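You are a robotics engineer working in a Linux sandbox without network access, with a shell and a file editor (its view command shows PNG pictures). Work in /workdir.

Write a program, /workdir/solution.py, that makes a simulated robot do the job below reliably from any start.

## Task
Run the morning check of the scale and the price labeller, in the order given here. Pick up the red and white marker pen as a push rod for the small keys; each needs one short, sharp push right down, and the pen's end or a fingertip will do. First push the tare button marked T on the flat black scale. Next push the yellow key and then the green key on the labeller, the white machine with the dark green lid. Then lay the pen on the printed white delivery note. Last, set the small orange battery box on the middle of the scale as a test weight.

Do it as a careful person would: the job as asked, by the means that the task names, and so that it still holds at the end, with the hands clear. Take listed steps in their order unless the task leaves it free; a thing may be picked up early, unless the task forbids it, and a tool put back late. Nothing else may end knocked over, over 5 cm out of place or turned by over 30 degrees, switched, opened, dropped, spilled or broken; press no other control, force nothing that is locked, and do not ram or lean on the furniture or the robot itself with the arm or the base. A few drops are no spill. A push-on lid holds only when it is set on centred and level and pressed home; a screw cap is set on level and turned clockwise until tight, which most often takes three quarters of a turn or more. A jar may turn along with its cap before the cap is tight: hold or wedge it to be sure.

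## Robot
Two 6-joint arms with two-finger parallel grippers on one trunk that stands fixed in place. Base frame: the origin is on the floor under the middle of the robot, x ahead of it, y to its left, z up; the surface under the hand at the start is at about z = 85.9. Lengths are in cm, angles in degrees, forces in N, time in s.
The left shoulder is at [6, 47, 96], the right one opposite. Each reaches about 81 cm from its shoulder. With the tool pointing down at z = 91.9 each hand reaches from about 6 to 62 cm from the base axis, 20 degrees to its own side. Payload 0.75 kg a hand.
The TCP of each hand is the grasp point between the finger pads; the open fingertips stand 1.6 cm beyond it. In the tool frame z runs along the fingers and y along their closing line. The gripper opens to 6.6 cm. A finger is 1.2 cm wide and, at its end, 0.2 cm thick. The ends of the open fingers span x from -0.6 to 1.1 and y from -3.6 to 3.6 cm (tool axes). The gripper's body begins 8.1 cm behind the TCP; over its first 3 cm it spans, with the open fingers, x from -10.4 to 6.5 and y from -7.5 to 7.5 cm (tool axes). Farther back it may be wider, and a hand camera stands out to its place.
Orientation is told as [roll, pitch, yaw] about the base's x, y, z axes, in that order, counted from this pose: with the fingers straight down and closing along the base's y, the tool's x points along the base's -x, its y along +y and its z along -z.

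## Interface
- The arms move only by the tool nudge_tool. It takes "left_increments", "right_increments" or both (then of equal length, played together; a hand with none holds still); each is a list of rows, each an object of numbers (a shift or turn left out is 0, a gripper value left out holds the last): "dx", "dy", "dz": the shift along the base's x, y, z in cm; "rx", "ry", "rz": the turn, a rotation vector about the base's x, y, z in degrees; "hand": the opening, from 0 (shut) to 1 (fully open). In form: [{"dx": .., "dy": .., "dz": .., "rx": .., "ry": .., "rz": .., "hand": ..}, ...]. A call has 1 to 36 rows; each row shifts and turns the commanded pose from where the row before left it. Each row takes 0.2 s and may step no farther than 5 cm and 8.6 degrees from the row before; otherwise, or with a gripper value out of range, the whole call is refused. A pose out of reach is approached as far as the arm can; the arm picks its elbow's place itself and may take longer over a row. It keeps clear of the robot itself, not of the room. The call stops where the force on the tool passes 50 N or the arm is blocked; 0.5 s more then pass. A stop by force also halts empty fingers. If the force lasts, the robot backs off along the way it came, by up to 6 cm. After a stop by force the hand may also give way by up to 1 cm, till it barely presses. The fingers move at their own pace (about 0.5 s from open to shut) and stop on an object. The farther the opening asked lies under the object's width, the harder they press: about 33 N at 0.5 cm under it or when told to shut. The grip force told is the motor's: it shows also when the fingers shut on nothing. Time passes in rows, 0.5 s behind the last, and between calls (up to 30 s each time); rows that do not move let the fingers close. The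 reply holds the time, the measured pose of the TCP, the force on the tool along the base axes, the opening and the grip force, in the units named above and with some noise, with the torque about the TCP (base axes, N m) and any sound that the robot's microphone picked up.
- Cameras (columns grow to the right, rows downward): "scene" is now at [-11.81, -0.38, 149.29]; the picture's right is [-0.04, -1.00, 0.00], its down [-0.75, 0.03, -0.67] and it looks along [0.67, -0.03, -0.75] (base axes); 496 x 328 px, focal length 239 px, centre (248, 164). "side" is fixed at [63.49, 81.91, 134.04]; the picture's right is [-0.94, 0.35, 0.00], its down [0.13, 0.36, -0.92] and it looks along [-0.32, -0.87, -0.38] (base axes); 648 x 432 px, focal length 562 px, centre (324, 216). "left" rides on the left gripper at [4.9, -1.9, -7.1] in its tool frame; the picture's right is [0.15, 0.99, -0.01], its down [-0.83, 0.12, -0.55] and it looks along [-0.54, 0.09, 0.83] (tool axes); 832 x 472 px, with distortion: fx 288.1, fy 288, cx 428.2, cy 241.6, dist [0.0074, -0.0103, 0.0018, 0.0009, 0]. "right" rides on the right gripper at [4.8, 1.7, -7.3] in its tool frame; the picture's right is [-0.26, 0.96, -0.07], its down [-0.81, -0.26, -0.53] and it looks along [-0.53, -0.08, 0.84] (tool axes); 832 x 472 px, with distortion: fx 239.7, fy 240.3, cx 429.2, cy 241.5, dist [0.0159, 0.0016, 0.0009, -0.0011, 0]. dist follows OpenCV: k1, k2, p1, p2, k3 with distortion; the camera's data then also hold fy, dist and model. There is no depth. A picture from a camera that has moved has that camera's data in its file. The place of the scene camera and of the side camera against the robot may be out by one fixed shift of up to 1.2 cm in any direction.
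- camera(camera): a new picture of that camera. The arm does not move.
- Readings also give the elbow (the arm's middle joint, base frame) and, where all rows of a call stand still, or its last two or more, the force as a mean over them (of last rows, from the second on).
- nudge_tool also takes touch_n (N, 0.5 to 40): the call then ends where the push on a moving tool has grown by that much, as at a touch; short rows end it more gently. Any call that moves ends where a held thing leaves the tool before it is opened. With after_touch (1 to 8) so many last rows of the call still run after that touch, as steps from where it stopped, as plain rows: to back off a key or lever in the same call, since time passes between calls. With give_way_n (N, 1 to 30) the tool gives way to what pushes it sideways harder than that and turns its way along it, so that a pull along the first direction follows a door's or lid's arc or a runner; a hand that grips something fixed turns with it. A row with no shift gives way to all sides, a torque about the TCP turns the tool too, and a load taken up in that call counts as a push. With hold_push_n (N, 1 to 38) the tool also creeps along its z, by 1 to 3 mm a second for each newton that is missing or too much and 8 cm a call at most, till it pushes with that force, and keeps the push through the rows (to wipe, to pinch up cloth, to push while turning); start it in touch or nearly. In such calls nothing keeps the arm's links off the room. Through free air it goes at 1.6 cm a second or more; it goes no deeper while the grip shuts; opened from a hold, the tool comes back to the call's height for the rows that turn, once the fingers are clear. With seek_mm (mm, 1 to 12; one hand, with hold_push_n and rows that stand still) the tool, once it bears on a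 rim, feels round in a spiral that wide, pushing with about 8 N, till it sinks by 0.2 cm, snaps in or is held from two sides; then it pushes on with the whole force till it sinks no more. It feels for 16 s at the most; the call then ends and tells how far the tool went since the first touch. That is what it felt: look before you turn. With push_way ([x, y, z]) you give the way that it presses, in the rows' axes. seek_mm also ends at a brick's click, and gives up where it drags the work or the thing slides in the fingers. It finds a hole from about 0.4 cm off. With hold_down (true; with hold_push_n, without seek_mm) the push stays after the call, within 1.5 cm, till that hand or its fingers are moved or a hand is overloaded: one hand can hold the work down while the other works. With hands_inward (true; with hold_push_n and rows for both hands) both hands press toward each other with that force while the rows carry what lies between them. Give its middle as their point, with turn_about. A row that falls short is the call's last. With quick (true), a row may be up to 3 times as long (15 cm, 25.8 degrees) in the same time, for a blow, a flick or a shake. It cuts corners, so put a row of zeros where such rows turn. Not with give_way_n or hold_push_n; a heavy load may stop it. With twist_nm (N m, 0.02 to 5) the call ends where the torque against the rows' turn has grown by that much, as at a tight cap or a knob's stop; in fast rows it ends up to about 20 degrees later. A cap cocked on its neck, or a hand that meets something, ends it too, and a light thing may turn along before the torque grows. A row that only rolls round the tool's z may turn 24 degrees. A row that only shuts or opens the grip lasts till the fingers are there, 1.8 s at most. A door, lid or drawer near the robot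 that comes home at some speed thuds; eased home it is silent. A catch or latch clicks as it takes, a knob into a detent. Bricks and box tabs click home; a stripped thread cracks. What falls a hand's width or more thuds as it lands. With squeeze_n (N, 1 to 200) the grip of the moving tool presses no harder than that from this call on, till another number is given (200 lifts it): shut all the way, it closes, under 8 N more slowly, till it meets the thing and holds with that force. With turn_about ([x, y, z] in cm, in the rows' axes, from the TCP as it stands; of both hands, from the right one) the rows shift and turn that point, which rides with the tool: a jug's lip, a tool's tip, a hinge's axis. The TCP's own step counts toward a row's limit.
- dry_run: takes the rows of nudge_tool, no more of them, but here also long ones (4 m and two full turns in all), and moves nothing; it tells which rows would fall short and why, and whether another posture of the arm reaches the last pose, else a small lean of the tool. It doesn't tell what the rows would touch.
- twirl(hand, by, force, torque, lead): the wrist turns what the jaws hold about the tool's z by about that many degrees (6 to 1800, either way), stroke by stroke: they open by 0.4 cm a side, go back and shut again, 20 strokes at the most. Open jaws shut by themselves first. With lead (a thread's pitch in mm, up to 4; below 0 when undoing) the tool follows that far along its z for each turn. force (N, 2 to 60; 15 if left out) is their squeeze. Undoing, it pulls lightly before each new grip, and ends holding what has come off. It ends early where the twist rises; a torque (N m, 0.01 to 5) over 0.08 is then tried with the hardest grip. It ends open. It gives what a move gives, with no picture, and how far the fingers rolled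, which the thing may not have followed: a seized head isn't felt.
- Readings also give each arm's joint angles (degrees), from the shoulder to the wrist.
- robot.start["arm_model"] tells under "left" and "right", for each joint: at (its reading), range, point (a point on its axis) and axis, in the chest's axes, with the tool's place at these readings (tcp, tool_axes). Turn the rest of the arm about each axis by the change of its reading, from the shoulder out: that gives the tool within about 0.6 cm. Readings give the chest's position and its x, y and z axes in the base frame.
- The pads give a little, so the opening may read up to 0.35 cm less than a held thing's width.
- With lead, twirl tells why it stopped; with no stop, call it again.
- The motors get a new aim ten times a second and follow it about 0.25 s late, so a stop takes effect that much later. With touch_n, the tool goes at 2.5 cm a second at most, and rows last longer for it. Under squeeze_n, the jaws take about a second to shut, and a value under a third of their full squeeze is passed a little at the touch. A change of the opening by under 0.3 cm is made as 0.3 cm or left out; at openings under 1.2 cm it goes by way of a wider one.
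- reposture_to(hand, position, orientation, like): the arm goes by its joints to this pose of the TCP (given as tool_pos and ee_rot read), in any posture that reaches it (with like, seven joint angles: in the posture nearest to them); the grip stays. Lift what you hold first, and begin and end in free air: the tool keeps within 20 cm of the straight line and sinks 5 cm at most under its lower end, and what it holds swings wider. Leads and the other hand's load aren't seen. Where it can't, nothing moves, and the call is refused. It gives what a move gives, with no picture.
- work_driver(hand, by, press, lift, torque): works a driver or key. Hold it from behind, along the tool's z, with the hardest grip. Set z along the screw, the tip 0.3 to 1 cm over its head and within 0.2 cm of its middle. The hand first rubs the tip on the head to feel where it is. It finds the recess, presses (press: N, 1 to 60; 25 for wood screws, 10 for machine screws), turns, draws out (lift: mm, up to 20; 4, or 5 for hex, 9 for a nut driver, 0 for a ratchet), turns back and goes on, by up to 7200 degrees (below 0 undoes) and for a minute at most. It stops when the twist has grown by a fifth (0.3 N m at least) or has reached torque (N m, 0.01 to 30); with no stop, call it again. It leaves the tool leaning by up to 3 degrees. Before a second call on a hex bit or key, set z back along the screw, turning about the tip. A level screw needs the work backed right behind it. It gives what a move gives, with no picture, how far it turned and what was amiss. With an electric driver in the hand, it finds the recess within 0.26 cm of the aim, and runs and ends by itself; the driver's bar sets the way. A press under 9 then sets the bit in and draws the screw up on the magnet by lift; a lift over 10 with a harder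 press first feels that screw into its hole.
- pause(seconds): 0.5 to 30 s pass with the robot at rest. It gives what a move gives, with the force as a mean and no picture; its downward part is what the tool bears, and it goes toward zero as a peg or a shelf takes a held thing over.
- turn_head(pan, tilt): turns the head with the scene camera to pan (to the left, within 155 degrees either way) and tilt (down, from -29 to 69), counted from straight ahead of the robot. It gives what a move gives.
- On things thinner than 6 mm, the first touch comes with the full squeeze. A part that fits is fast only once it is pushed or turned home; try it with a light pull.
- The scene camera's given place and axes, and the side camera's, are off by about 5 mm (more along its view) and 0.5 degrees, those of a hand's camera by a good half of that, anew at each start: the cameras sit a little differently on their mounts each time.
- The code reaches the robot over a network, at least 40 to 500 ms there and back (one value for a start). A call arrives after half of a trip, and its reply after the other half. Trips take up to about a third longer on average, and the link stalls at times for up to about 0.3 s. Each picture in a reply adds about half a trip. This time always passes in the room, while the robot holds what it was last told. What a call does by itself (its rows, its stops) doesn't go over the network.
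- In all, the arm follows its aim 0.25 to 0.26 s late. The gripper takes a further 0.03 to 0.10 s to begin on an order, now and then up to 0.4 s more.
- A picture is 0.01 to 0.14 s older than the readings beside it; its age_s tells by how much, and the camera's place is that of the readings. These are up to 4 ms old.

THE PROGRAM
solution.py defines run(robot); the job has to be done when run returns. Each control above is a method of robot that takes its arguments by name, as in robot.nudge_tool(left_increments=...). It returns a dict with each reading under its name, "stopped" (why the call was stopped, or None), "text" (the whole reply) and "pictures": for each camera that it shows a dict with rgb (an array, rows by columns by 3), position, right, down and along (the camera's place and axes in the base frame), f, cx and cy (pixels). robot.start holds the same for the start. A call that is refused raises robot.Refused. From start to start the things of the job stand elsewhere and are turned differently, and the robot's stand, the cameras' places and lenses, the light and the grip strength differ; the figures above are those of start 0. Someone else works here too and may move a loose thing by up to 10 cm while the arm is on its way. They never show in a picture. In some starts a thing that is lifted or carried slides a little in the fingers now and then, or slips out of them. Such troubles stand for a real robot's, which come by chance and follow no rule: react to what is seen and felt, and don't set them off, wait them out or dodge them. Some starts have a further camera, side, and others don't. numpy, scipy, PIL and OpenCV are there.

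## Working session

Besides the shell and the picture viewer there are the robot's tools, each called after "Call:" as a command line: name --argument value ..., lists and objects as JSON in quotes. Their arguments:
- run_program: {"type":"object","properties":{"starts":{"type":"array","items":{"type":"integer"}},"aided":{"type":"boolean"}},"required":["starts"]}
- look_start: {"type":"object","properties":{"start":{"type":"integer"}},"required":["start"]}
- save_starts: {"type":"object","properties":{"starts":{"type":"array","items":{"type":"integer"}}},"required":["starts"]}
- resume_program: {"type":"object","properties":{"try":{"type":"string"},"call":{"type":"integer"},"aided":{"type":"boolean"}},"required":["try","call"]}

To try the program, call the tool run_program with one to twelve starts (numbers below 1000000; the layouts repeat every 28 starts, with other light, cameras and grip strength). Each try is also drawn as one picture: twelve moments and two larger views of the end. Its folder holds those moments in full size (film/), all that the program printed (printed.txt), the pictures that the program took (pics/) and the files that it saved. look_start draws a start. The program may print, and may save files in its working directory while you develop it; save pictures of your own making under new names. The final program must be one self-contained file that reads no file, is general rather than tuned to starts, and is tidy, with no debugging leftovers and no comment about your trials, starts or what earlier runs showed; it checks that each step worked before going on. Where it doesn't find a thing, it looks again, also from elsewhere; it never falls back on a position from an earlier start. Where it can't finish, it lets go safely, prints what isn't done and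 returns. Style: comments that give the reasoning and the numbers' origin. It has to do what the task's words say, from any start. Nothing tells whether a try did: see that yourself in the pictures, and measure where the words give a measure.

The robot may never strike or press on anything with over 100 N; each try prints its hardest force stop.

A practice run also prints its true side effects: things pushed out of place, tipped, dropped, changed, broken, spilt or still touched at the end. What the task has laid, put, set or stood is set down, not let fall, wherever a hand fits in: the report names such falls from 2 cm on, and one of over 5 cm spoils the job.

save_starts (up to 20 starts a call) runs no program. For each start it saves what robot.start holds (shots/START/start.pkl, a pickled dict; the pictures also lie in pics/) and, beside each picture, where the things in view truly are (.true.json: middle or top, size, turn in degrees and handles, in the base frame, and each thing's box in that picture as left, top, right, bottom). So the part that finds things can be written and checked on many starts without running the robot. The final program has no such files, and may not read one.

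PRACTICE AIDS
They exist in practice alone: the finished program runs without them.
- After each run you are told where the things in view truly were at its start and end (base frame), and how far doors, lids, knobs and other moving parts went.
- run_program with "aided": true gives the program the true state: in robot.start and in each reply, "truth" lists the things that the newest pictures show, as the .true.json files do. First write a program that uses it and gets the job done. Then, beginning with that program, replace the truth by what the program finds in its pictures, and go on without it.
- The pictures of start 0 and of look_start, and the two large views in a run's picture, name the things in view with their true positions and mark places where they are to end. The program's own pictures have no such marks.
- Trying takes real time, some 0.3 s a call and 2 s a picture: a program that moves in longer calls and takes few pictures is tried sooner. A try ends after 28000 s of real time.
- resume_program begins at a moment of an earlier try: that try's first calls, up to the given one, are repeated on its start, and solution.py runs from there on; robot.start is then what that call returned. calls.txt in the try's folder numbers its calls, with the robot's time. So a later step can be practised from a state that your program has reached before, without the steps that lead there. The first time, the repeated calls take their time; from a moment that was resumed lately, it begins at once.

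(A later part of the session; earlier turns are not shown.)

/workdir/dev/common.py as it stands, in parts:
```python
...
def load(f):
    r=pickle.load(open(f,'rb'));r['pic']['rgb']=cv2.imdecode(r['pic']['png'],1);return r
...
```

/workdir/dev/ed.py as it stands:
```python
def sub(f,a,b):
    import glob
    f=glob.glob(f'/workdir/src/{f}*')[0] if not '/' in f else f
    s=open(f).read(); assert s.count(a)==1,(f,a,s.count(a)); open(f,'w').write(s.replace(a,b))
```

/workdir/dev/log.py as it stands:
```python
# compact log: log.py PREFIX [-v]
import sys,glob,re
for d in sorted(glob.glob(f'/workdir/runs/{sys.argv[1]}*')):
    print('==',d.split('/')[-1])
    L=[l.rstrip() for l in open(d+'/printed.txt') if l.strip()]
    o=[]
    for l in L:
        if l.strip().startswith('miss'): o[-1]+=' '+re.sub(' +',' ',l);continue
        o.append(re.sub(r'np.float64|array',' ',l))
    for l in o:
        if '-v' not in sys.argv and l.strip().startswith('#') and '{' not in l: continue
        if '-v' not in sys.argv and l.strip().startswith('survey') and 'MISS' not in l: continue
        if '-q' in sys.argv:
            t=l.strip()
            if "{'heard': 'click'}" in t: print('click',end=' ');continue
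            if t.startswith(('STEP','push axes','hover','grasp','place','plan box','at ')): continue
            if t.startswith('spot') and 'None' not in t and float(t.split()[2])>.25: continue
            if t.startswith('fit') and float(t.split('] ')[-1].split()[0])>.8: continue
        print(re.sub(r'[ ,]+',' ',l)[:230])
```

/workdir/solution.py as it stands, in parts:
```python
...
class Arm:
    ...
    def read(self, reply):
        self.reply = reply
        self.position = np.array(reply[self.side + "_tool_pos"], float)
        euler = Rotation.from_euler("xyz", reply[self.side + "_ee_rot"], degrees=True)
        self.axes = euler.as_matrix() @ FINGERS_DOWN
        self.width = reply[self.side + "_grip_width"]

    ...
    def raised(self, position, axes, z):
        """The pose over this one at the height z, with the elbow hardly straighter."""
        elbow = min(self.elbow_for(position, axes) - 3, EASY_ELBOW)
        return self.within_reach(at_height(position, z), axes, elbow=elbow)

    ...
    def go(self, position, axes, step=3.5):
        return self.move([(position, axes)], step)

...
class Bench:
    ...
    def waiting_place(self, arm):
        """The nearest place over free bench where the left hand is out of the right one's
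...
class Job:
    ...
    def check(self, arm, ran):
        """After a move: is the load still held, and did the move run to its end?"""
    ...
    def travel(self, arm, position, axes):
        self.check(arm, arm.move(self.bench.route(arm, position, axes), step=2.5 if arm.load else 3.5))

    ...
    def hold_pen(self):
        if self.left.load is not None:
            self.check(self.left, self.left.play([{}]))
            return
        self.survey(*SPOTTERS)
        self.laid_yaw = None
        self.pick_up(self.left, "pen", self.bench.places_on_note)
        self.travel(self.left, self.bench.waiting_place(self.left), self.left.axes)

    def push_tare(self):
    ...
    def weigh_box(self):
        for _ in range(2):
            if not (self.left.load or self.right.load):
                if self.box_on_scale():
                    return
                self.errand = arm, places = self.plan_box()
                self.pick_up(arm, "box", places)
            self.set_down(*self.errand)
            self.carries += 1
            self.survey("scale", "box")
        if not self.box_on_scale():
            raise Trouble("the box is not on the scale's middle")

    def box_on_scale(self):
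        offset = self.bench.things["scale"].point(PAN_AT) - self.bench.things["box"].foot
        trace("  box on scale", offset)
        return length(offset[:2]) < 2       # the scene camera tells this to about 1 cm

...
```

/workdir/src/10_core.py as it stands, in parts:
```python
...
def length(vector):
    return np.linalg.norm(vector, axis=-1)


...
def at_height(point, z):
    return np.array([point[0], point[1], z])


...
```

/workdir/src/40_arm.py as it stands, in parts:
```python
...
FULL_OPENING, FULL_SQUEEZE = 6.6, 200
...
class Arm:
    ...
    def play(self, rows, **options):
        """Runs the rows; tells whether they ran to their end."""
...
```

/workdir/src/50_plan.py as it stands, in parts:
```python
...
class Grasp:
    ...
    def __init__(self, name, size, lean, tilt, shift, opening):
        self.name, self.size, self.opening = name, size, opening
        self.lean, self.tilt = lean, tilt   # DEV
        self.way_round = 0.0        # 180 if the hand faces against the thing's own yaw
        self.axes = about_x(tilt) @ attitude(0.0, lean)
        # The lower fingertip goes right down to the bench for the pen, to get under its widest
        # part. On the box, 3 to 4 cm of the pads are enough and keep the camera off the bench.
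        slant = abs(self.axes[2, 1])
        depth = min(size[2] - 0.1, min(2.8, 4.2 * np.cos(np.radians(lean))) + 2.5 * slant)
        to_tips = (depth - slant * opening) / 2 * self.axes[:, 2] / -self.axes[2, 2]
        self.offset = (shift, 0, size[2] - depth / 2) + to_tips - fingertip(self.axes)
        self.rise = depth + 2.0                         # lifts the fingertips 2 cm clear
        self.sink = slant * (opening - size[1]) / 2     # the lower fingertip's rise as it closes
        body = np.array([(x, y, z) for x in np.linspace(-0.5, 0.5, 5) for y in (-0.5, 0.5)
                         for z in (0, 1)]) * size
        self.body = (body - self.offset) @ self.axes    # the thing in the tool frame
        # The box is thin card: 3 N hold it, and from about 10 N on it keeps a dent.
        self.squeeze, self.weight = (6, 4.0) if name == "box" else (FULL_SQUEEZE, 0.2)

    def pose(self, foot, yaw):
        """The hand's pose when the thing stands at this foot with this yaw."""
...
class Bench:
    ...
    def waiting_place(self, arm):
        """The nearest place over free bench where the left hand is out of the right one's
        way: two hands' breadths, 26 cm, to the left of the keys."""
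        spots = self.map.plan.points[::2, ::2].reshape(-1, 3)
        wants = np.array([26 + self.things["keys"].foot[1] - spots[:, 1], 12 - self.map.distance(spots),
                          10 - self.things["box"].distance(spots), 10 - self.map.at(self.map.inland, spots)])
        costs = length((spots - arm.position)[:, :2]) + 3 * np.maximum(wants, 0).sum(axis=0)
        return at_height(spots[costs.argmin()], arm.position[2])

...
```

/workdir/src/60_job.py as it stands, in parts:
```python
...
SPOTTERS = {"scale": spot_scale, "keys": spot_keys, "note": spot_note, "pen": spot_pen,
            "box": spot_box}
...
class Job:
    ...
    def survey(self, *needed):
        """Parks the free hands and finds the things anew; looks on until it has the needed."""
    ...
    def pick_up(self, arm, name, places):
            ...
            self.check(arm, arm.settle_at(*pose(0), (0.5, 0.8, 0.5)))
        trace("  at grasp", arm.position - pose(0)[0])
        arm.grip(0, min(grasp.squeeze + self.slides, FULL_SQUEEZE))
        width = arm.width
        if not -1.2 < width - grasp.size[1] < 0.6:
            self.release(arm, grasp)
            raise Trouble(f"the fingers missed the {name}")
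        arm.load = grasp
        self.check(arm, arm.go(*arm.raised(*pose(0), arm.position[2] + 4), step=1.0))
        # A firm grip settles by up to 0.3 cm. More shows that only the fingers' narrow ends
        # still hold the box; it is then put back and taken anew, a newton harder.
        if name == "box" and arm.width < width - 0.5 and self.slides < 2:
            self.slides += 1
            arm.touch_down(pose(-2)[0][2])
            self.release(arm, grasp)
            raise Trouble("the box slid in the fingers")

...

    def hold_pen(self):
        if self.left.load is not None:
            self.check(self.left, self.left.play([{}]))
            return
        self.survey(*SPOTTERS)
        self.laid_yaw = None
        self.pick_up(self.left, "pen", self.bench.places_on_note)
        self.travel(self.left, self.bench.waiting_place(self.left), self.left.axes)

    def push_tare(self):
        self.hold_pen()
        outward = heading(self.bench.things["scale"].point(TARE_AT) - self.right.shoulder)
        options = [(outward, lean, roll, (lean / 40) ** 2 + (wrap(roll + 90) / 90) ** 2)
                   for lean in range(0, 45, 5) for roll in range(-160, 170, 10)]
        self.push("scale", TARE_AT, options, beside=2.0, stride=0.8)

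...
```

Call:
run_program --starts '[305,306,307,308,310,311]' --aided true

```text
start 305: the program ran to its end; ended at 314 s after 136 calls; force stops 0; side effects: none; picture: runs/032_start305/film.png
truly, at the start (base frame, cm): marker pen middle [35.1, 16.5, 87.7], turned -142.0 degrees; kitchen scale tare button middle [50.7, -22.0, 88.7], slid to -0.0 (shut 0.0, open 0.2); clear key middle [64.2, -12.4, 97.0], slid to -0.0 (shut 0.0, open 0.2); print key middle [64.0, -6.9, 97.0], slid to -0.0 (shut 0.0, open 0.2); delivery note middle [52.1, 30.6, 86.8], turned -75.0 degrees; battery box middle [35.7, 4.2, 88.8], turned 72.0 degrees; kitchen scale pan top [43.7, -12.6, 88.6], turned 9.0 degrees; kitchen scale middle [44.0, -14.4, 87.7], turned 9.0 degrees
truly, at the end (base frame, cm): marker pen middle [52.5, 31.4, 87.7], turned 136.0 degrees; clear key middle [64.2, -12.4, 97.0], slid to -0.0 (shut 0.0, open 0.2); print key middle [64.0, -6.9, 97.0], slid to -0.0 (shut 0.0, open 0.2); delivery note middle [51.9, 30.5, 86.8], turned -74.0 degrees; battery box middle [43.8, -12.8, 90.6]; kitchen scale pan top [43.7, -12.6, 88.6], turned 9.0 degrees; bathroom cleaner bottle middle [57.5, 64.9, 90.3], turned 178.0 degrees; left bench drawer middle [41.9, 43.2, 74.9], slid to 0.0 (shut 0.0, open 33.0)
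truly, parts that move: kitchen scale tare button slides from 0 (shut) to 2 (open) mm: -0 at the start, -0 to -0 on the way, -0 at the end; clear key slides from 0 (shut) to 2 (open) mm: -0 at the start, -0 to -0 on the way, -0 at the end; print key slides from 0 (shut) to 2 (open) mm: -0 at the start, -0 to -0 on the way, -0 at the end; left bench drawer slides from 0 (shut) to 330 (open) mm: 0 at the start, 0 to 0 on the way, 0 at the end; right bench drawer slides from 0 (shut) to 330 (open) mm: 0 at the start, 0 to 0 on the way, 0 at the end; labeller roll lid turns from 0 (shut) to 105 (open) degrees: -0 at the start, -0 to -0 on the way, -0 at the end

start 306: the program ran to its end; ended at 269 s after 136 calls; force stops 0; side effects: none; picture: runs/032_start306/film.png
truly, at the start (base frame, cm): marker pen middle [29.9, 25.8, 86.9], turned 62.0 degrees; kitchen scale tare button middle [49.8, -12.8, 87.9], slid to -0.0 (shut 0.0, open 0.2); clear key middle [61.9, -3.3, 96.1], slid to -0.0 (shut 0.0, open 0.2); print key middle [61.6, 2.2, 96.1], slid to -0.0 (shut 0.0, open 0.2); delivery note middle [54.6, 34.1, 86.0], turned -101.0 degrees; battery box middle [48.4, 16.4, 88.0], turned -156.0 degrees; kitchen scale pan top [42.9, -3.3, 87.8], turned 8.0 degrees; kitchen scale middle [43.2, -5.1, 86.9], turned 8.0 degrees; price labeller middle [66.9, -6.5, 96.7], turned -87.0 degrees; right bench drawer middle [43.0, -23.8, 74.0], slid to 0.0 (shut 0.0, open 33.0)
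truly, at the end (base frame, cm): marker pen middle [54.6, 35.7, 87.0], turned -70.0 degrees; kitchen scale tare button middle [49.9, -12.7, 87.9], slid to -0.0 (shut 0.0, open 0.2); clear key middle [61.9, -3.3, 96.1], slid to -0.0 (shut 0.0, open 0.2); print key middle [61.6, 2.2, 96.1], slid to -0.0 (shut 0.0, open 0.2); delivery note middle [54.5, 34.0, 86.0], turned -101.0 degrees; battery box middle [42.6, -3.7, 89.7]; kitchen scale pan top [42.9, -3.3, 87.8], turned 9.0 degrees; left bench drawer middle [39.0, 52.1, 74.0], slid to 0.0 (shut 0.0, open 33.0)
truly, parts that move: kitchen scale tare button slides from 0 (shut) to 2 (open) mm: -0 at the start, -0 to -0 on the way, -0 at the end; clear key slides from 0 (shut) to 2 (open) mm: -0 at the start, -0 to -0 on the way, -0 at the end; print key slides from 0 (shut) to 2 (open) mm: -0 at the start, -0 to -0 on the way, -0 at the end; right bench drawer slides from 0 (shut) to 330 (open) mm: 0 at the start, 0 to 0 on the way, 0 at the end; left bench drawer slides from 0 (shut) to 330 (open) mm: 0 at the start, 0 to 0 on the way, 0 at the end; labeller roll lid turns from 0 (shut) to 105 (open) degrees: -0 at the start, -0 to -0 on the way, -0 at the end

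start 307: the program ran to its end; ended at 247 s after 135 calls; force stops 0; side effects: none; picture: runs/032_start307/film.png
truly, at the start (base frame, cm): marker pen middle [39.5, 23.6, 87.0], turned -88.0 degrees; kitchen scale tare button middle [47.7, -22.8, 88.0], slid to -0.0 (shut 0.0, open 0.2); clear key middle [60.2, -15.1, 96.2], slid to -0.0 (shut 0.0, open 0.2); print key middle [60.1, -9.6, 96.2], slid to -0.0 (shut 0.0, open 0.2); delivery note middle [52.2, 13.1, 86.1], turned 89.0 degrees; battery box middle [37.4, 5.5, 88.0], turned -83.0 degrees; kitchen scale pan top [40.1, -13.9, 87.8], turned 12.0 degrees; kitchen scale middle [40.5, -15.6, 86.9], turned 12.0 degrees; price labeller middle [65.0, -18.5, 96.8], turned -90.0 degrees; labeller roll lid middle [68.8, -12.5, 96.6], turned to -0.0 degrees (shut 0.0, open 105.0); right bench drawer middle [40.3, -34.7, 74.1], slid to 0.0 (shut 0.0, open 33.0)
truly, at the end (base frame, cm): marker pen middle [52.3, 13.2, 87.0], turned -50.0 degrees; kitchen scale tare button middle [48.0, -22.6, 88.0], slid to -0.0 (shut 0.0, open 0.2); clear key middle [60.2, -15.1, 96.2], slid to -0.0 (shut 0.0, open 0.2); print key middle [60.1, -9.6, 96.2], slid to -0.0 (shut 0.0, open 0.2); delivery note middle [52.3, 13.0, 86.1], turned 89.0 degrees; battery box middle [40.5, -13.7, 89.8]; kitchen scale pan top [40.2, -13.8, 87.8], turned 13.0 degrees; bathroom cleaner cap middle [53.8, 52.0, 89.5], turned 165.0 degrees; bathroom cleaner bottle middle [56.5, 61.8, 89.5], turned 165.0 degrees; kitchen scale middle [40.6, -15.6, 86.9], turned 13.0 degrees; right bench drawer middle [40.3, -34.7, 74.1], slid to 0.0 (shut 0.0, open 33.0)
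truly, parts that move: kitchen scale tare button slides from 0 (shut) to 2 (open) mm: -0 at the start, -0 to -0 on the way, -0 at the end; clear key slides from 0 (shut) to 2 (open) mm: -0 at the start, -0 to -0 on the way, -0 at the end; print key slides from 0 (shut) to 2 (open) mm: -0 at the start, -0 to -0 on the way, -0 at the end; labeller roll lid turns from 0 (shut) to 105 (open) degrees: -0 at the start, -0 to -0 on the way, -0 at the end; right bench drawer slides from 0 (shut) to 330 (open) mm: 0 at the start, 0 to 0 on the way, 0 at the end; left bench drawer slides from 0 (shut) to 330 (open) mm: 0 at the start, 0 to 0 on the way, 0 at the end

start 308: the program ran to its end; ended at 260 s after 134 calls; force stops 0; side effects: none; picture: runs/032_start308/film.png
truly, at the start (base frame, cm): marker pen middle [41.9, 31.1, 86.8], turned -175.0 degrees; kitchen scale tare button middle [52.6, -32.1, 87.8], slid to -0.0 (shut 0.0, open 0.2); clear key middle [67.1, -17.8, 96.1], slid to -0.0 (shut 0.0, open 0.2); print key middle [66.5, -12.3, 96.1], slid to -0.0 (shut 0.0, open 0.2); delivery note middle [56.8, 3.1, 85.9], turned -163.0 degrees; battery box middle [36.7, -3.9, 87.9], turned 38.0 degrees; kitchen scale pan top [49.3, -20.8, 87.7], turned -12.0 degrees; kitchen scale middle [49.0, -22.5, 86.8], turned -12.0 degrees
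truly, at the end (base frame, cm): marker pen middle [56.5, 3.4, 86.9], turned 162.0 degrees; kitchen scale tare button middle [52.6, -32.1, 87.8], slid to -0.0 (shut 0.0, open 0.2); clear key middle [67.1, -17.8, 96.1], slid to -0.0 (shut 0.0, open 0.2); print key middle [66.5, -12.3, 96.1], slid to -0.0 (shut 0.0, open 0.2); delivery note middle [56.8, 2.8, 85.9], turned -163.0 degrees; battery box middle [49.7, -20.9, 89.7]; kitchen scale pan top [49.3, -20.8, 87.7], turned -12.0 degrees; bathroom cleaner cap middle [51.2, 48.1, 89.4], turned 155.0 degrees; bathroom cleaner bottle middle [55.5, 57.3, 89.4], turned 155.0 degrees; kitchen scale middle [49.0, -22.5, 86.8], turned -12.0 degrees; grey tote middle [60.2, 55.1, 91.4], turned -115.0 degrees
truly, parts that move: kitchen scale tare button slides from 0 (shut) to 2 (open) mm: -0 at the start, -0 to -0 on the way, -0 at the end; clear key slides from 0 (shut) to 2 (open) mm: -0 at the start, -0 to -0 on the way, -0 at the end; print key slides from 0 (shut) to 2 (open) mm: -0 at the start, -0 to -0 on the way, -0 at the end; left bench drawer slides from 0 (shut) to 330 (open) mm: 0 at the start, 0 to 0 on the way, 0 at the end; right bench drawer slides from 0 (shut) to 330 (open) mm: 0 at the start, 0 to 0 on the way, 0 at the end; labeller roll lid turns from 0 (shut) to 105 (open) degrees: -0 at the start, -0 to -0 on the way, -0 at the end

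start 310: the program ran to its end; ended at 254 s after 136 calls; force stops 0; side effects: none; picture: runs/032_start310/film.png
truly, at the start (base frame, cm): marker pen middle [32.5, 18.7, 86.0], turned 137.0 degrees; kitchen scale tare button middle [46.8, -25.4, 87.0], slid to -0.0 (shut 0.0, open 0.2); clear key middle [62.0, -14.0, 95.3], slid to -0.0 (shut 0.0, open 0.2); print key middle [62.1, -8.5, 95.3], slid to -0.0 (shut 0.0, open 0.2); delivery note middle [54.9, 26.5, 85.1], turned -123.0 degrees; battery box middle [45.0, 6.5, 87.1], turned -118.0 degrees; kitchen scale pan top [44.1, -13.9, 86.9], turned -14.0 degrees; kitchen scale middle [43.7, -15.7, 86.0], turned -14.0 degrees; price labeller middle [66.9, -17.5, 95.9], turned -91.0 degrees; labeller roll lid middle [70.7, -11.6, 95.7], turned to -0.0 degrees (shut 0.0, open 105.0); right bench drawer middle [41.9, -33.3, 73.2], slid to 0.0 (shut 0.0, open 33.0)
truly, at the end (base frame, cm): marker pen middle [55.3, 26.2, 86.1], turned -162.0 degrees; clear key middle [62.0, -14.0, 95.3], slid to -0.0 (shut 0.0, open 0.2); print key middle [62.1, -8.5, 95.3], slid to -0.0 (shut 0.0, open 0.2); delivery note middle [55.0, 26.6, 85.1], turned -123.0 degrees; battery box middle [44.2, -14.0, 88.9]; kitchen scale pan top [44.1, -13.9, 86.9], turned -14.0 degrees; bathroom cleaner bottle middle [58.6, 61.0, 88.6], turned 177.0 degrees
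truly, parts that move: kitchen scale tare button slides from 0 (shut) to 2 (open) mm: -0 at the start, -0 to -0 on the way, -0 at the end; clear key slides from 0 (shut) to 2 (open) mm: -0 at the start, -0 to -0 on the way, -0 at the end; print key slides from 0 (shut) to 2 (open) mm: -0 at the start, -0 to -0 on the way, -0 at the end; labeller roll lid turns from 0 (shut) to 105 (open) degrees: -0 at the start, -0 to -0 on the way, -0 at the end; right bench drawer slides from 0 (shut) to 330 (open) mm: 0 at the start, 0 to 0 on the way, 0 at the end; left bench drawer slides from 0 (shut) to 330 (open) mm: 0 at the start, 0 to 0 on the way, 0 at the end

start 311: the program ran to its end; ended at 251 s after 135 calls; force stops 0; side effects: none; picture: runs/032_start311/film.png
truly, at the start (base frame, cm): marker pen middle [36.8, 25.6, 87.3], turned 66.0 degrees; kitchen scale tare button middle [44.2, -21.3, 88.3], slid to -0.0 (shut 0.0, open 0.2); clear key middle [59.7, -10.5, 96.5], slid to -0.0 (shut 0.0, open 0.2); print key middle [59.5, -5.0, 96.5], slid to -0.0 (shut 0.0, open 0.2); delivery note middle [53.5, 36.2, 86.4], turned -77.0 degrees; battery box middle [26.8, 12.0, 88.3], turned 87.0 degrees; kitchen scale pan top [40.7, -10.1, 88.1], turned -10.0 degrees; kitchen scale middle [40.3, -11.9, 87.2], turned -10.0 degrees; price labeller middle [64.7, -13.8, 97.1], turned -88.0 degrees; labeller roll lid middle [68.3, -7.7, 96.9], turned to -0.0 degrees (shut 0.0, open 105.0)
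truly, at the end (base frame, cm): marker pen middle [54.2, 37.2, 87.3], turned -39.0 degrees; kitchen scale tare button middle [44.2, -21.3, 88.3], slid to -0.0 (shut 0.0, open 0.2); clear key middle [59.7, -10.5, 96.5], slid to -0.0 (shut 0.0, open 0.2); print key middle [59.5, -5.0, 96.5], slid to -0.0 (shut 0.0, open 0.2); delivery note middle [52.9, 35.4, 86.4], turned -76.0 degrees; battery box middle [40.4, -10.7, 90.1]; kitchen scale pan top [40.7, -10.1, 88.1], turned -10.0 degrees; bathroom cleaner bottle middle [48.9, 66.1, 89.8], turned -177.0 degrees; grey tote middle [54.1, 66.3, 91.8], turned -87.0 degrees; bathroom cleaner cap middle [59.7, 56.5, 89.8], turned -177.0 degrees; left bench drawer middle [37.7, 45.2, 74.4], slid to 0.0 (shut 0.0, open 33.0); bathroom cleaner bottle middle [59.2, 66.6, 89.8], turned -177.0 degrees
truly, parts that move: kitchen scale tare button slides from 0 (shut) to 2 (open) mm: -0 at the start, -0 to -0 on the way, -0 at the end; clear key slides from 0 (shut) to 2 (open) mm: -0 at the start, -0 to -0 on the way, -0 at the end; print key slides from 0 (shut) to 2 (open) mm: -0 at the start, -0 to -0 on the way, -0 at the end; labeller roll lid turns from 0 (shut) to 105 (open) degrees: -0 at the start, -0 to -0 on the way, -0 at the end; left bench drawer slides from 0 (shut) to 330 (open) mm: 0 at the start, 0 to 0 on the way, 0 at the end; right bench drawer slides from 0 (shut) to 330 (open) mm: 0 at the start, 0 to 0 on the way, 0 at the end
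```

```bash
cd /workdir && ./mk; python dev/log.py 032 -q | cut -c1-170
```

```text
== 032_start305
click click click FAULT pen 8 16
Trying to lay the pen on the note: the pen slipped out of the fingers.
 pen on note [ 0.69 -0.57 -0. ]
 box on scale [ 8.07 -16.98 1.82]
FAULT box 9 12
Trying to set the box on the scale: the box slipped out of the fingers.
 box on scale [ 1.31 -2.21 -0. ]
 box on scale [ 0.16 0.23 -0. ]
 pen on note [ 0.59 -0.62 -0. ]
The morning check is done.
== 032_start306
click click click FAULT pen 13 22
Trying to lay the pen on the note: the pen slipped out of the fingers.
 pen on note [ 1.58 0.65 -0. ]
 box on scale [ -5.68 -19.83 1.82]
FAULT box 6 17
Trying to set the box on the scale: the box slipped out of the fingers.
 box on scale [ -2.5 -14.95 1.82]
 box on scale [ 0.52 0.32 -0. ]
 pen on note [ 1.65 0.42 -0. ]
The morning check is done.
== 032_start307
click click click FAULT pen 7 11
Trying to lay the pen on the note: the pen slipped out of the fingers.
 pen on note [-0.51 -0.88 -0. ]
 box on scale [ 2.71 -19.53 1.81]
FAULT box 10 15
Trying to set the box on the scale: the box slipped out of the fingers.
 box on scale [ 0.39 -5.09 -0. ]
 box on scale [ 0.25 -0.12 -0. ]
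 pen on note [ 0.8 0.42 -0. ]
The morning check is done.
== 032_start308
click click click FAULT pen 14 19
Trying to lay the pen on the note: the pen slipped out of the fingers.
 pen on note [ 1.09 -0.12 -0. ]
 box on scale [ 12.53 -16.77 1.8 ]
FAULT box 8 12
Trying to set the box on the scale: the box slipped out of the fingers.
 box on scale [ 3.1 -4.65 -0. ]
 box on scale [ 0.12 0.11 -0. ]
 pen on note [ 0.74 -0.39 -0. ]
The morning check is done.
== 032_start310
click click click FAULT pen 4 13
Trying to lay the pen on the note: the pen slipped out of the fingers.
 pen on note [-0.04 -1.05 -0. ]
 box on scale [ -0.88 -20.26 1.8 ]
FAULT box 9 13
Trying to set the box on the scale: the box slipped out of the fingers.
 box on scale [-0.13 -4.89 -0. ]
 box on scale [ 0.39 0.07 -0. ]
 pen on note [-0.09 -0.98 -0. ]
The morning check is done.
== 032_start311
click click click FAULT pen 9 20
Trying to lay the pen on the note: the pen slipped out of the fingers.
 pen on note [ 1.32 -1.7 -0. ]
 box on scale [ 13.97 -22.6 1.83]
FAULT box 10 16
Trying to set the box on the scale: the box slipped out of the fingers.
 box on scale [ 5.64 -9.04 -0. ]
 box on scale [ 0.54 0.58 -0. ]
 pen on note [ 1.44 -1.7 -0. ]
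The morning check is done.
```

```bash
cd /workdir && ls runs/019_start118 | grep -v pkl; python dev/log.py 019_start118 -v | grep -B4 "slipped" | cut -c1-140; cat > /tmp/e.py <<'EOF'
exec(open('dev/ed.py').read())
sub('60','''                if self.box_on_scale():
                    return
''','''                # A box that got there by falling has not been set down, and is taken again.
                if self.errand is None and self.box_on_scale():
                    return
''')
sub('60','''            self.carries += 1
''','''            self.errand, self.carries = None, self.carries + 1
''')
sub('60','''        self.travel(self.left, self.bench.waiting_place(self.left), self.left.axes)
''','''        # The pen is lifted well clear and then waits low, with little way to fall.
        arm, waiting = self.left, self.bench.waiting_place(self.left)
        self.check(arm, arm.go(*arm.raised(arm.position, arm.axes, arm.position[2] + 3), step=1.5))
        self.travel(arm, waiting, arm.axes)
''')
EOF
python /tmp/e.py; ./mkfinal; awk 'length>104 {print FILENAME": "FNR": "length}' solution.py; sed -n '/^# -* the job/,$p' solution.py | sed -n '1,125p'
```

```text
calls.txt
film
film.png
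pics
printed.txt
solution.py
 at grasp [-0.14 0.05 -0.87]
 #20 t42.4 L 3 [35.43 20.69 87.4] [-16.3 -9.6 82.7] F [-6.7 5.9 7.0] w 1.68 33.6 grip<pick_up
 #21 t44.7 L 6 [35.78 20.45 91.25] [-16.0 -9.5 82.6] F [-1.1 -1.2 0.1] w 0.0 23.7 move<go {'stopped': 'stopped in row 6 (left hand): the hel
 #22 t46.0 L 3 [35.78 20.45 91.25] [-16.0 -9.5 82.6] F [-1.1 0.2 -0.1] w 0.0 23.4 check<pick_up
Trying to pick up the pen: the pen slipped out of the fingers.
1438 lines; longest 114
solution.py: 366: 106
solution.py: 464: 106
solution.py: 529: 106
solution.py: 652: 105
solution.py: 658: 107
solution.py: 660: 105
solution.py: 849: 105
solution.py: 981: 105
solution.py: 1052: 114
solution.py: 1062: 109
solution.py: 1073: 106
solution.py: 1089: 105
solution.py: 1195: 110
solution.py: 1357: 111
solution.py: 1381: 107
# ---------------------------------------------------------------- the job

SPOTTERS = {"scale": spot_scale, "keys": spot_keys, "note": spot_note, "pen": spot_pen,
            "box": spot_box}
OUTLINES = {"pen": pen_outlines, "scale": scale_outlines, "keys": key_outlines, "box": box_outlines}
WHOLE_BENCH = (18, 80, -55, 60)     # all that either hand can reach
# Here the hands are above everything on the bench and out of the scene camera's way.
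PARKING = {"left": np.array([24.0, 55.0, 113.0]), "right": np.array([26.0, -47.0, 113.0])}


class Job:
    """The steps of the morning check. Each raises Trouble if it fails and can then be redone."""

    def __init__(self, robot):
        self.robot, self.bench = robot, Bench()
        self.arms = self.left, self.right = Arm(robot, "left"), Arm(robot, "right")
        self.errand = None      # the arm that carries the box, and where it is to bring it
        self.carries = 0        # how often the box has been set down
        self.slides = 0         # how often it has slid in the fingers
        self.laid_yaw = None    # the pen's yaw, once it has been laid on the note
        self.aside = 0          # moves every viewpoint a little from one attempt to the next

    # ---- looking

    def overviews(self):
        """Pictures of the whole bench, each from somewhere else, taken as they are asked for."""
        for pan, tilt in ((8, 46), (25, 52), (-10, 40)):
            self.robot.turn_head(pan=pan + 3 * self.aside, tilt=tilt)
            yield View(self.robot.camera(camera="scene")["pictures"]["scene"])
        if "side" in self.robot.start["pictures"]:
            yield View(self.robot.camera(camera="side")["pictures"]["side"])
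        for arm, yaw in ((self.left, -25.0), (self.right, 35.0)):
            if arm.load is None:
                arm.go(at_height(arm.shoulder + about_z(yaw)[:, 0] * 52, PARKING[arm.side][2]),
                       attitude(yaw, 10.0))
                view = arm.look()
                self.park(arm)
                yield view

    def spot_from_afar(self, view, name):
        search = partial(SPOTTERS[name], view, self.bench.z, WHOLE_BENCH)
        thing = None
        if name == "pen" and self.laid_yaw is not None:
            # The white barrel does not show on the paper, so the pen may seem turned round.
            thing = search(self.laid_yaw + np.arange(-45, 46, 5))
        thing = thing or search()
        if thing and name in ("pen", "box", "scale"):
            return self.put_on_ground(view, name, thing)
        return thing

    def survey(self, *needed):
        """Parks the free hands and finds the things anew; looks on until it has the needed."""
        held = {arm.load.name for arm in self.arms if arm.load}
        for arm in self.arms:
            if not arm.load:
                self.park(arm)
        # An arm that is still over the bench may hide things, which then keep their places.
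        missing, views = set(needed if held else SPOTTERS) - held, []
        for view in self.overviews():
            view.position = view.position + self.bench.correction
            views.append(view)
            for name in filter(missing.__contains__, SPOTTERS):
                thing = self.spot_from_afar(view, name)
                if thing:
                    self.bench.seen_from_afar(name, thing)
                    missing.remove(name)
            if missing.isdisjoint(needed):
                break
        else:
            raise Trouble("cannot find the " + " and the ".join(sorted(missing.intersection(needed))))
        if not held:
            low = [thing for name, thing in self.bench.things.items() if name != "keys"]
            self.bench.map = BenchMap(views[0], self.bench.z, low)

    def put_on_ground(self, view, name, thing):
        """A far picture tells no depth, so the thing is taken to rest on the bench or the scale."""
        middle = view.pixels(thing.point(UP * thing.size[2] / 2))

        def foot_at(z):
            return at_height(view.on_level(middle, z + thing.size[2] / 2), z)

        thing.foot, scale = foot_at(self.bench.z), self.bench.things.get("scale")
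        if name != "scale" and scale is not None:
            on_scale = foot_at(scale.point(PAN_AT)[2])
            if scale.distance(on_scale) < 0.1:
                thing.foot = on_scale
        return fit_outlines(thing, OUTLINES[name](view, thing), (3, 0.05, 10))[0]

    def locate(self, arm, name, near):
        """Finds a thing with a hand's camera. The first look searches all round, since someone
        may have moved it by 10 cm; the look from near checks and refines the first."""
        view, guess = arm.look(), self.bench.things[name]
        if not near:
            guess = (spot_tare(view, guess) if name == "scale"
                     else SPOTTERS[name](view, guess.foot[2], area_around(guess.foot, 12)))
            if guess is None:
                raise Trouble(f"the {name} is not where it was")
        thing, skew = guess, arm.skew
        for _ in range(2):
            sightings = OUTLINES[name](view.skewed(skew), thing)
            thing, skew, share = fit_outlines(guess, sightings, (1.5, 0.5, 5) if near else (3, 0.7, 15), skew)
        counts = [len(outline) for _, _, outline in sightings]
        evidence = sum(counts)
        if near and name in ("scale", "keys"):
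            # The T or both keys must be in the last picture, so that no other spot gets pushed.
            evidence = sum(counts[1:]) if name == "scale" else min(counts)
        if share < 0.5 or evidence < 15 or length(thing.foot - guess.foot) > (3.5 if near else 6):
            raise Trouble(f"the {name} is not clearly seen")
        arm.skew = skew
        if near:
            self.bench.seen_from_near(name, thing)
        else:
            self.bench.things[name] = thing

    def first_look(self, arm, name, point, axes):
        """Finds a thing from 16 cm off. The point is brought between the open fingers in the
        picture, or midway between the shut fingers and the picture's upper edge."""
        offset = np.array([-5.5 if arm.width > 3 else -1.0, 1.5 * self.aside, 16.0 + abs(self.aside)])
        self.travel(arm, *arm.within_reach(point, axes, offset))
        self.locate(arm, name, near=False)

    # ---- moving

    def check(self, arm, ran):
        """After a move: is the load still held, and did the move run to its end?"""
```

```bash
cd /workdir && cat > /tmp/e.py <<'EOF'
exec(open('dev/ed.py').read())
s=open('src/60_job.py').read()
a=s.index('    def hold_pen'); b=s.index('    def push_tare')
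s=s[:a]+'''    def hold_pen(self):
        """Sees to it that the left hand has the pen, and is out of the right one's way."""
        arm = self.left
        if arm.load is None:
            self.survey(*SPOTTERS)
            self.laid_yaw = None
            self.pick_up(arm, "pen", self.bench.places_on_note)
        waiting = self.bench.waiting_place(arm)
        if length(waiting - arm.position) > 2:
            self.travel(arm, waiting, arm.axes)
        self.check(arm, arm.play([{}]))

'''+s[b:]
open('src/60_job.py','w').write(s)
sub('60','arm.position[2] + 4), step=1.0))','arm.position[2] + grasp.lift), step=1.0))')
sub('50','''(FULL_SQUEEZE, 0.2)
''','''(FULL_SQUEEZE, 0.2)
        self.lift = 4.0 if name == "box" else 7.0       # well over the scale, or over the box
''')
sub('50','''        way: two hands' breadths, 26 cm, to the left of the keys."""''','''        way: two hands' breadths, 26 cm, to the left of the keys. The pen waits 4 cm up."""''')
sub('50','''at_height(spots[costs.argmin()], arm.position[2])''','''at_height(spots[costs.argmin()], self.z + arm.load.offset[2] + 4)''')
EOF
python /tmp/e.py; grep -v "^\s*trace(" -n src/*.py | awk -F: '{l=$0; sub(/^[^:]*:[^:]*:/,"",l); if (length(l)>100) print substr($1,5,2)"|"l}'
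```

```text
20|    slopes = np.dstack(np.gradient(shade)[::-1]) * ~morph(view.hidden, cv2.MORPH_DILATE, 4)[..., None]
30|    red, tinted = (narrow * plan.layer(view.coloured(*RED_TO_ORANGE, least) * ramp(view.hue, 20, 10), 0.1)
30|    return cv2.morphologyEx(view.value, cv2.MORPH_TOPHAT, disc(max(2, 0.3 * view.pixels_per_cm(near))))
30|    slab = np.array([(*(np.sign(p) * half + p), z) for p in ring(2.0, 24) + 1e-6 for z in (0.6, 1.7)])
30|        sightings.append((view, letter, outline_of(view, blob_at(view, light, scale.point(letter), 0.6))))
30|        sightings.append((view, part, outline_of(view, blob_at(view, colour, keys.point(part), 1.0))))
30|                box = fit_outlines(guess, [(view, guess.local(guess.corners()), outline)], (30, 1, 90))[0]
40|        rise, fall = (np.degrees(np.arccos(np.clip((a * a + span ** 2 - b * b) / (2 * a * span), -1, 1)))
40|        return np.stack([heading(wrist), slope - rise, rise + fall, heading(way[..., None] * hand[..., 2]),
40|                         np.degrees(np.arctan2(way * hand[..., 2, 1], -way * hand[..., 2, 0]))], axis=-1)
40|            haste = abs(after[2] - before[2]) / np.interp(min(after[2], before[2]), (35, 70), (2.5, 12))
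40|            rows += [dict(zip(("dx", "dy", "dz", "rx", "ry", "rz"), (change / count).tolist()))] * count
40|                self.tip_sightings.append(((TIP_FAR_X, y, TIP_Z) - self.mount, view.rays(corner) @ axes))
50|            crowding = np.maximum(*(self.crowding(*pose, grasp.opening, [grasp.name]) for pose in poses))
50|        return feet, yaws, (length(feet - note.foot) / 3.5) ** 2 + 0.3 * np.maximum(3 - margin, 0) ** 2
50|        taking = [cost + self.pose_costs(taker, Grasp("box", size, lean, tilt, shift, opening), feet, yaws + half)
50|        wants = np.array([26 + self.things["keys"].foot[1] - spots[:, 1], 12 - self.map.distance(spots),
50|                          10 - self.things["box"].distance(spots), 10 - self.map.at(self.map.inland, spots)])
50|            cost = np.where(able, cost, np.inf) + 8 * self.crowding(position, axes, 0, fingers=False) ** 2
50|                                     np.array([a for _, a in across]), arm.width, ignore, arm.load).max()
60|            raise Trouble("cannot find the " + " and the ".join(sorted(missing.intersection(needed))))
60|            thing, skew, share = fit_outlines(guess, sightings, (1.5, 0.5, 5) if near else (3, 0.7, 15), skew)
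60|        offset = np.array([-5.5 if arm.width > 3 else -1.0, 1.5 * self.aside, 16.0 + abs(self.aside)])
60|        self.check(arm, arm.move(self.bench.route(arm, position, axes), step=2.5 if arm.load else 3.5))
60|                   for aside in range(-15, 50, 5) for lean in range(30, 75, 3) for roll in range(150, 211, 10)]
60|                                   (partial(self.bench.places_between, arm, other), 2 + 3 * self.carries)):
60|                options.append((self.bench.best_grasp(arm, "box", places())[0] + detour, arm, places))
```

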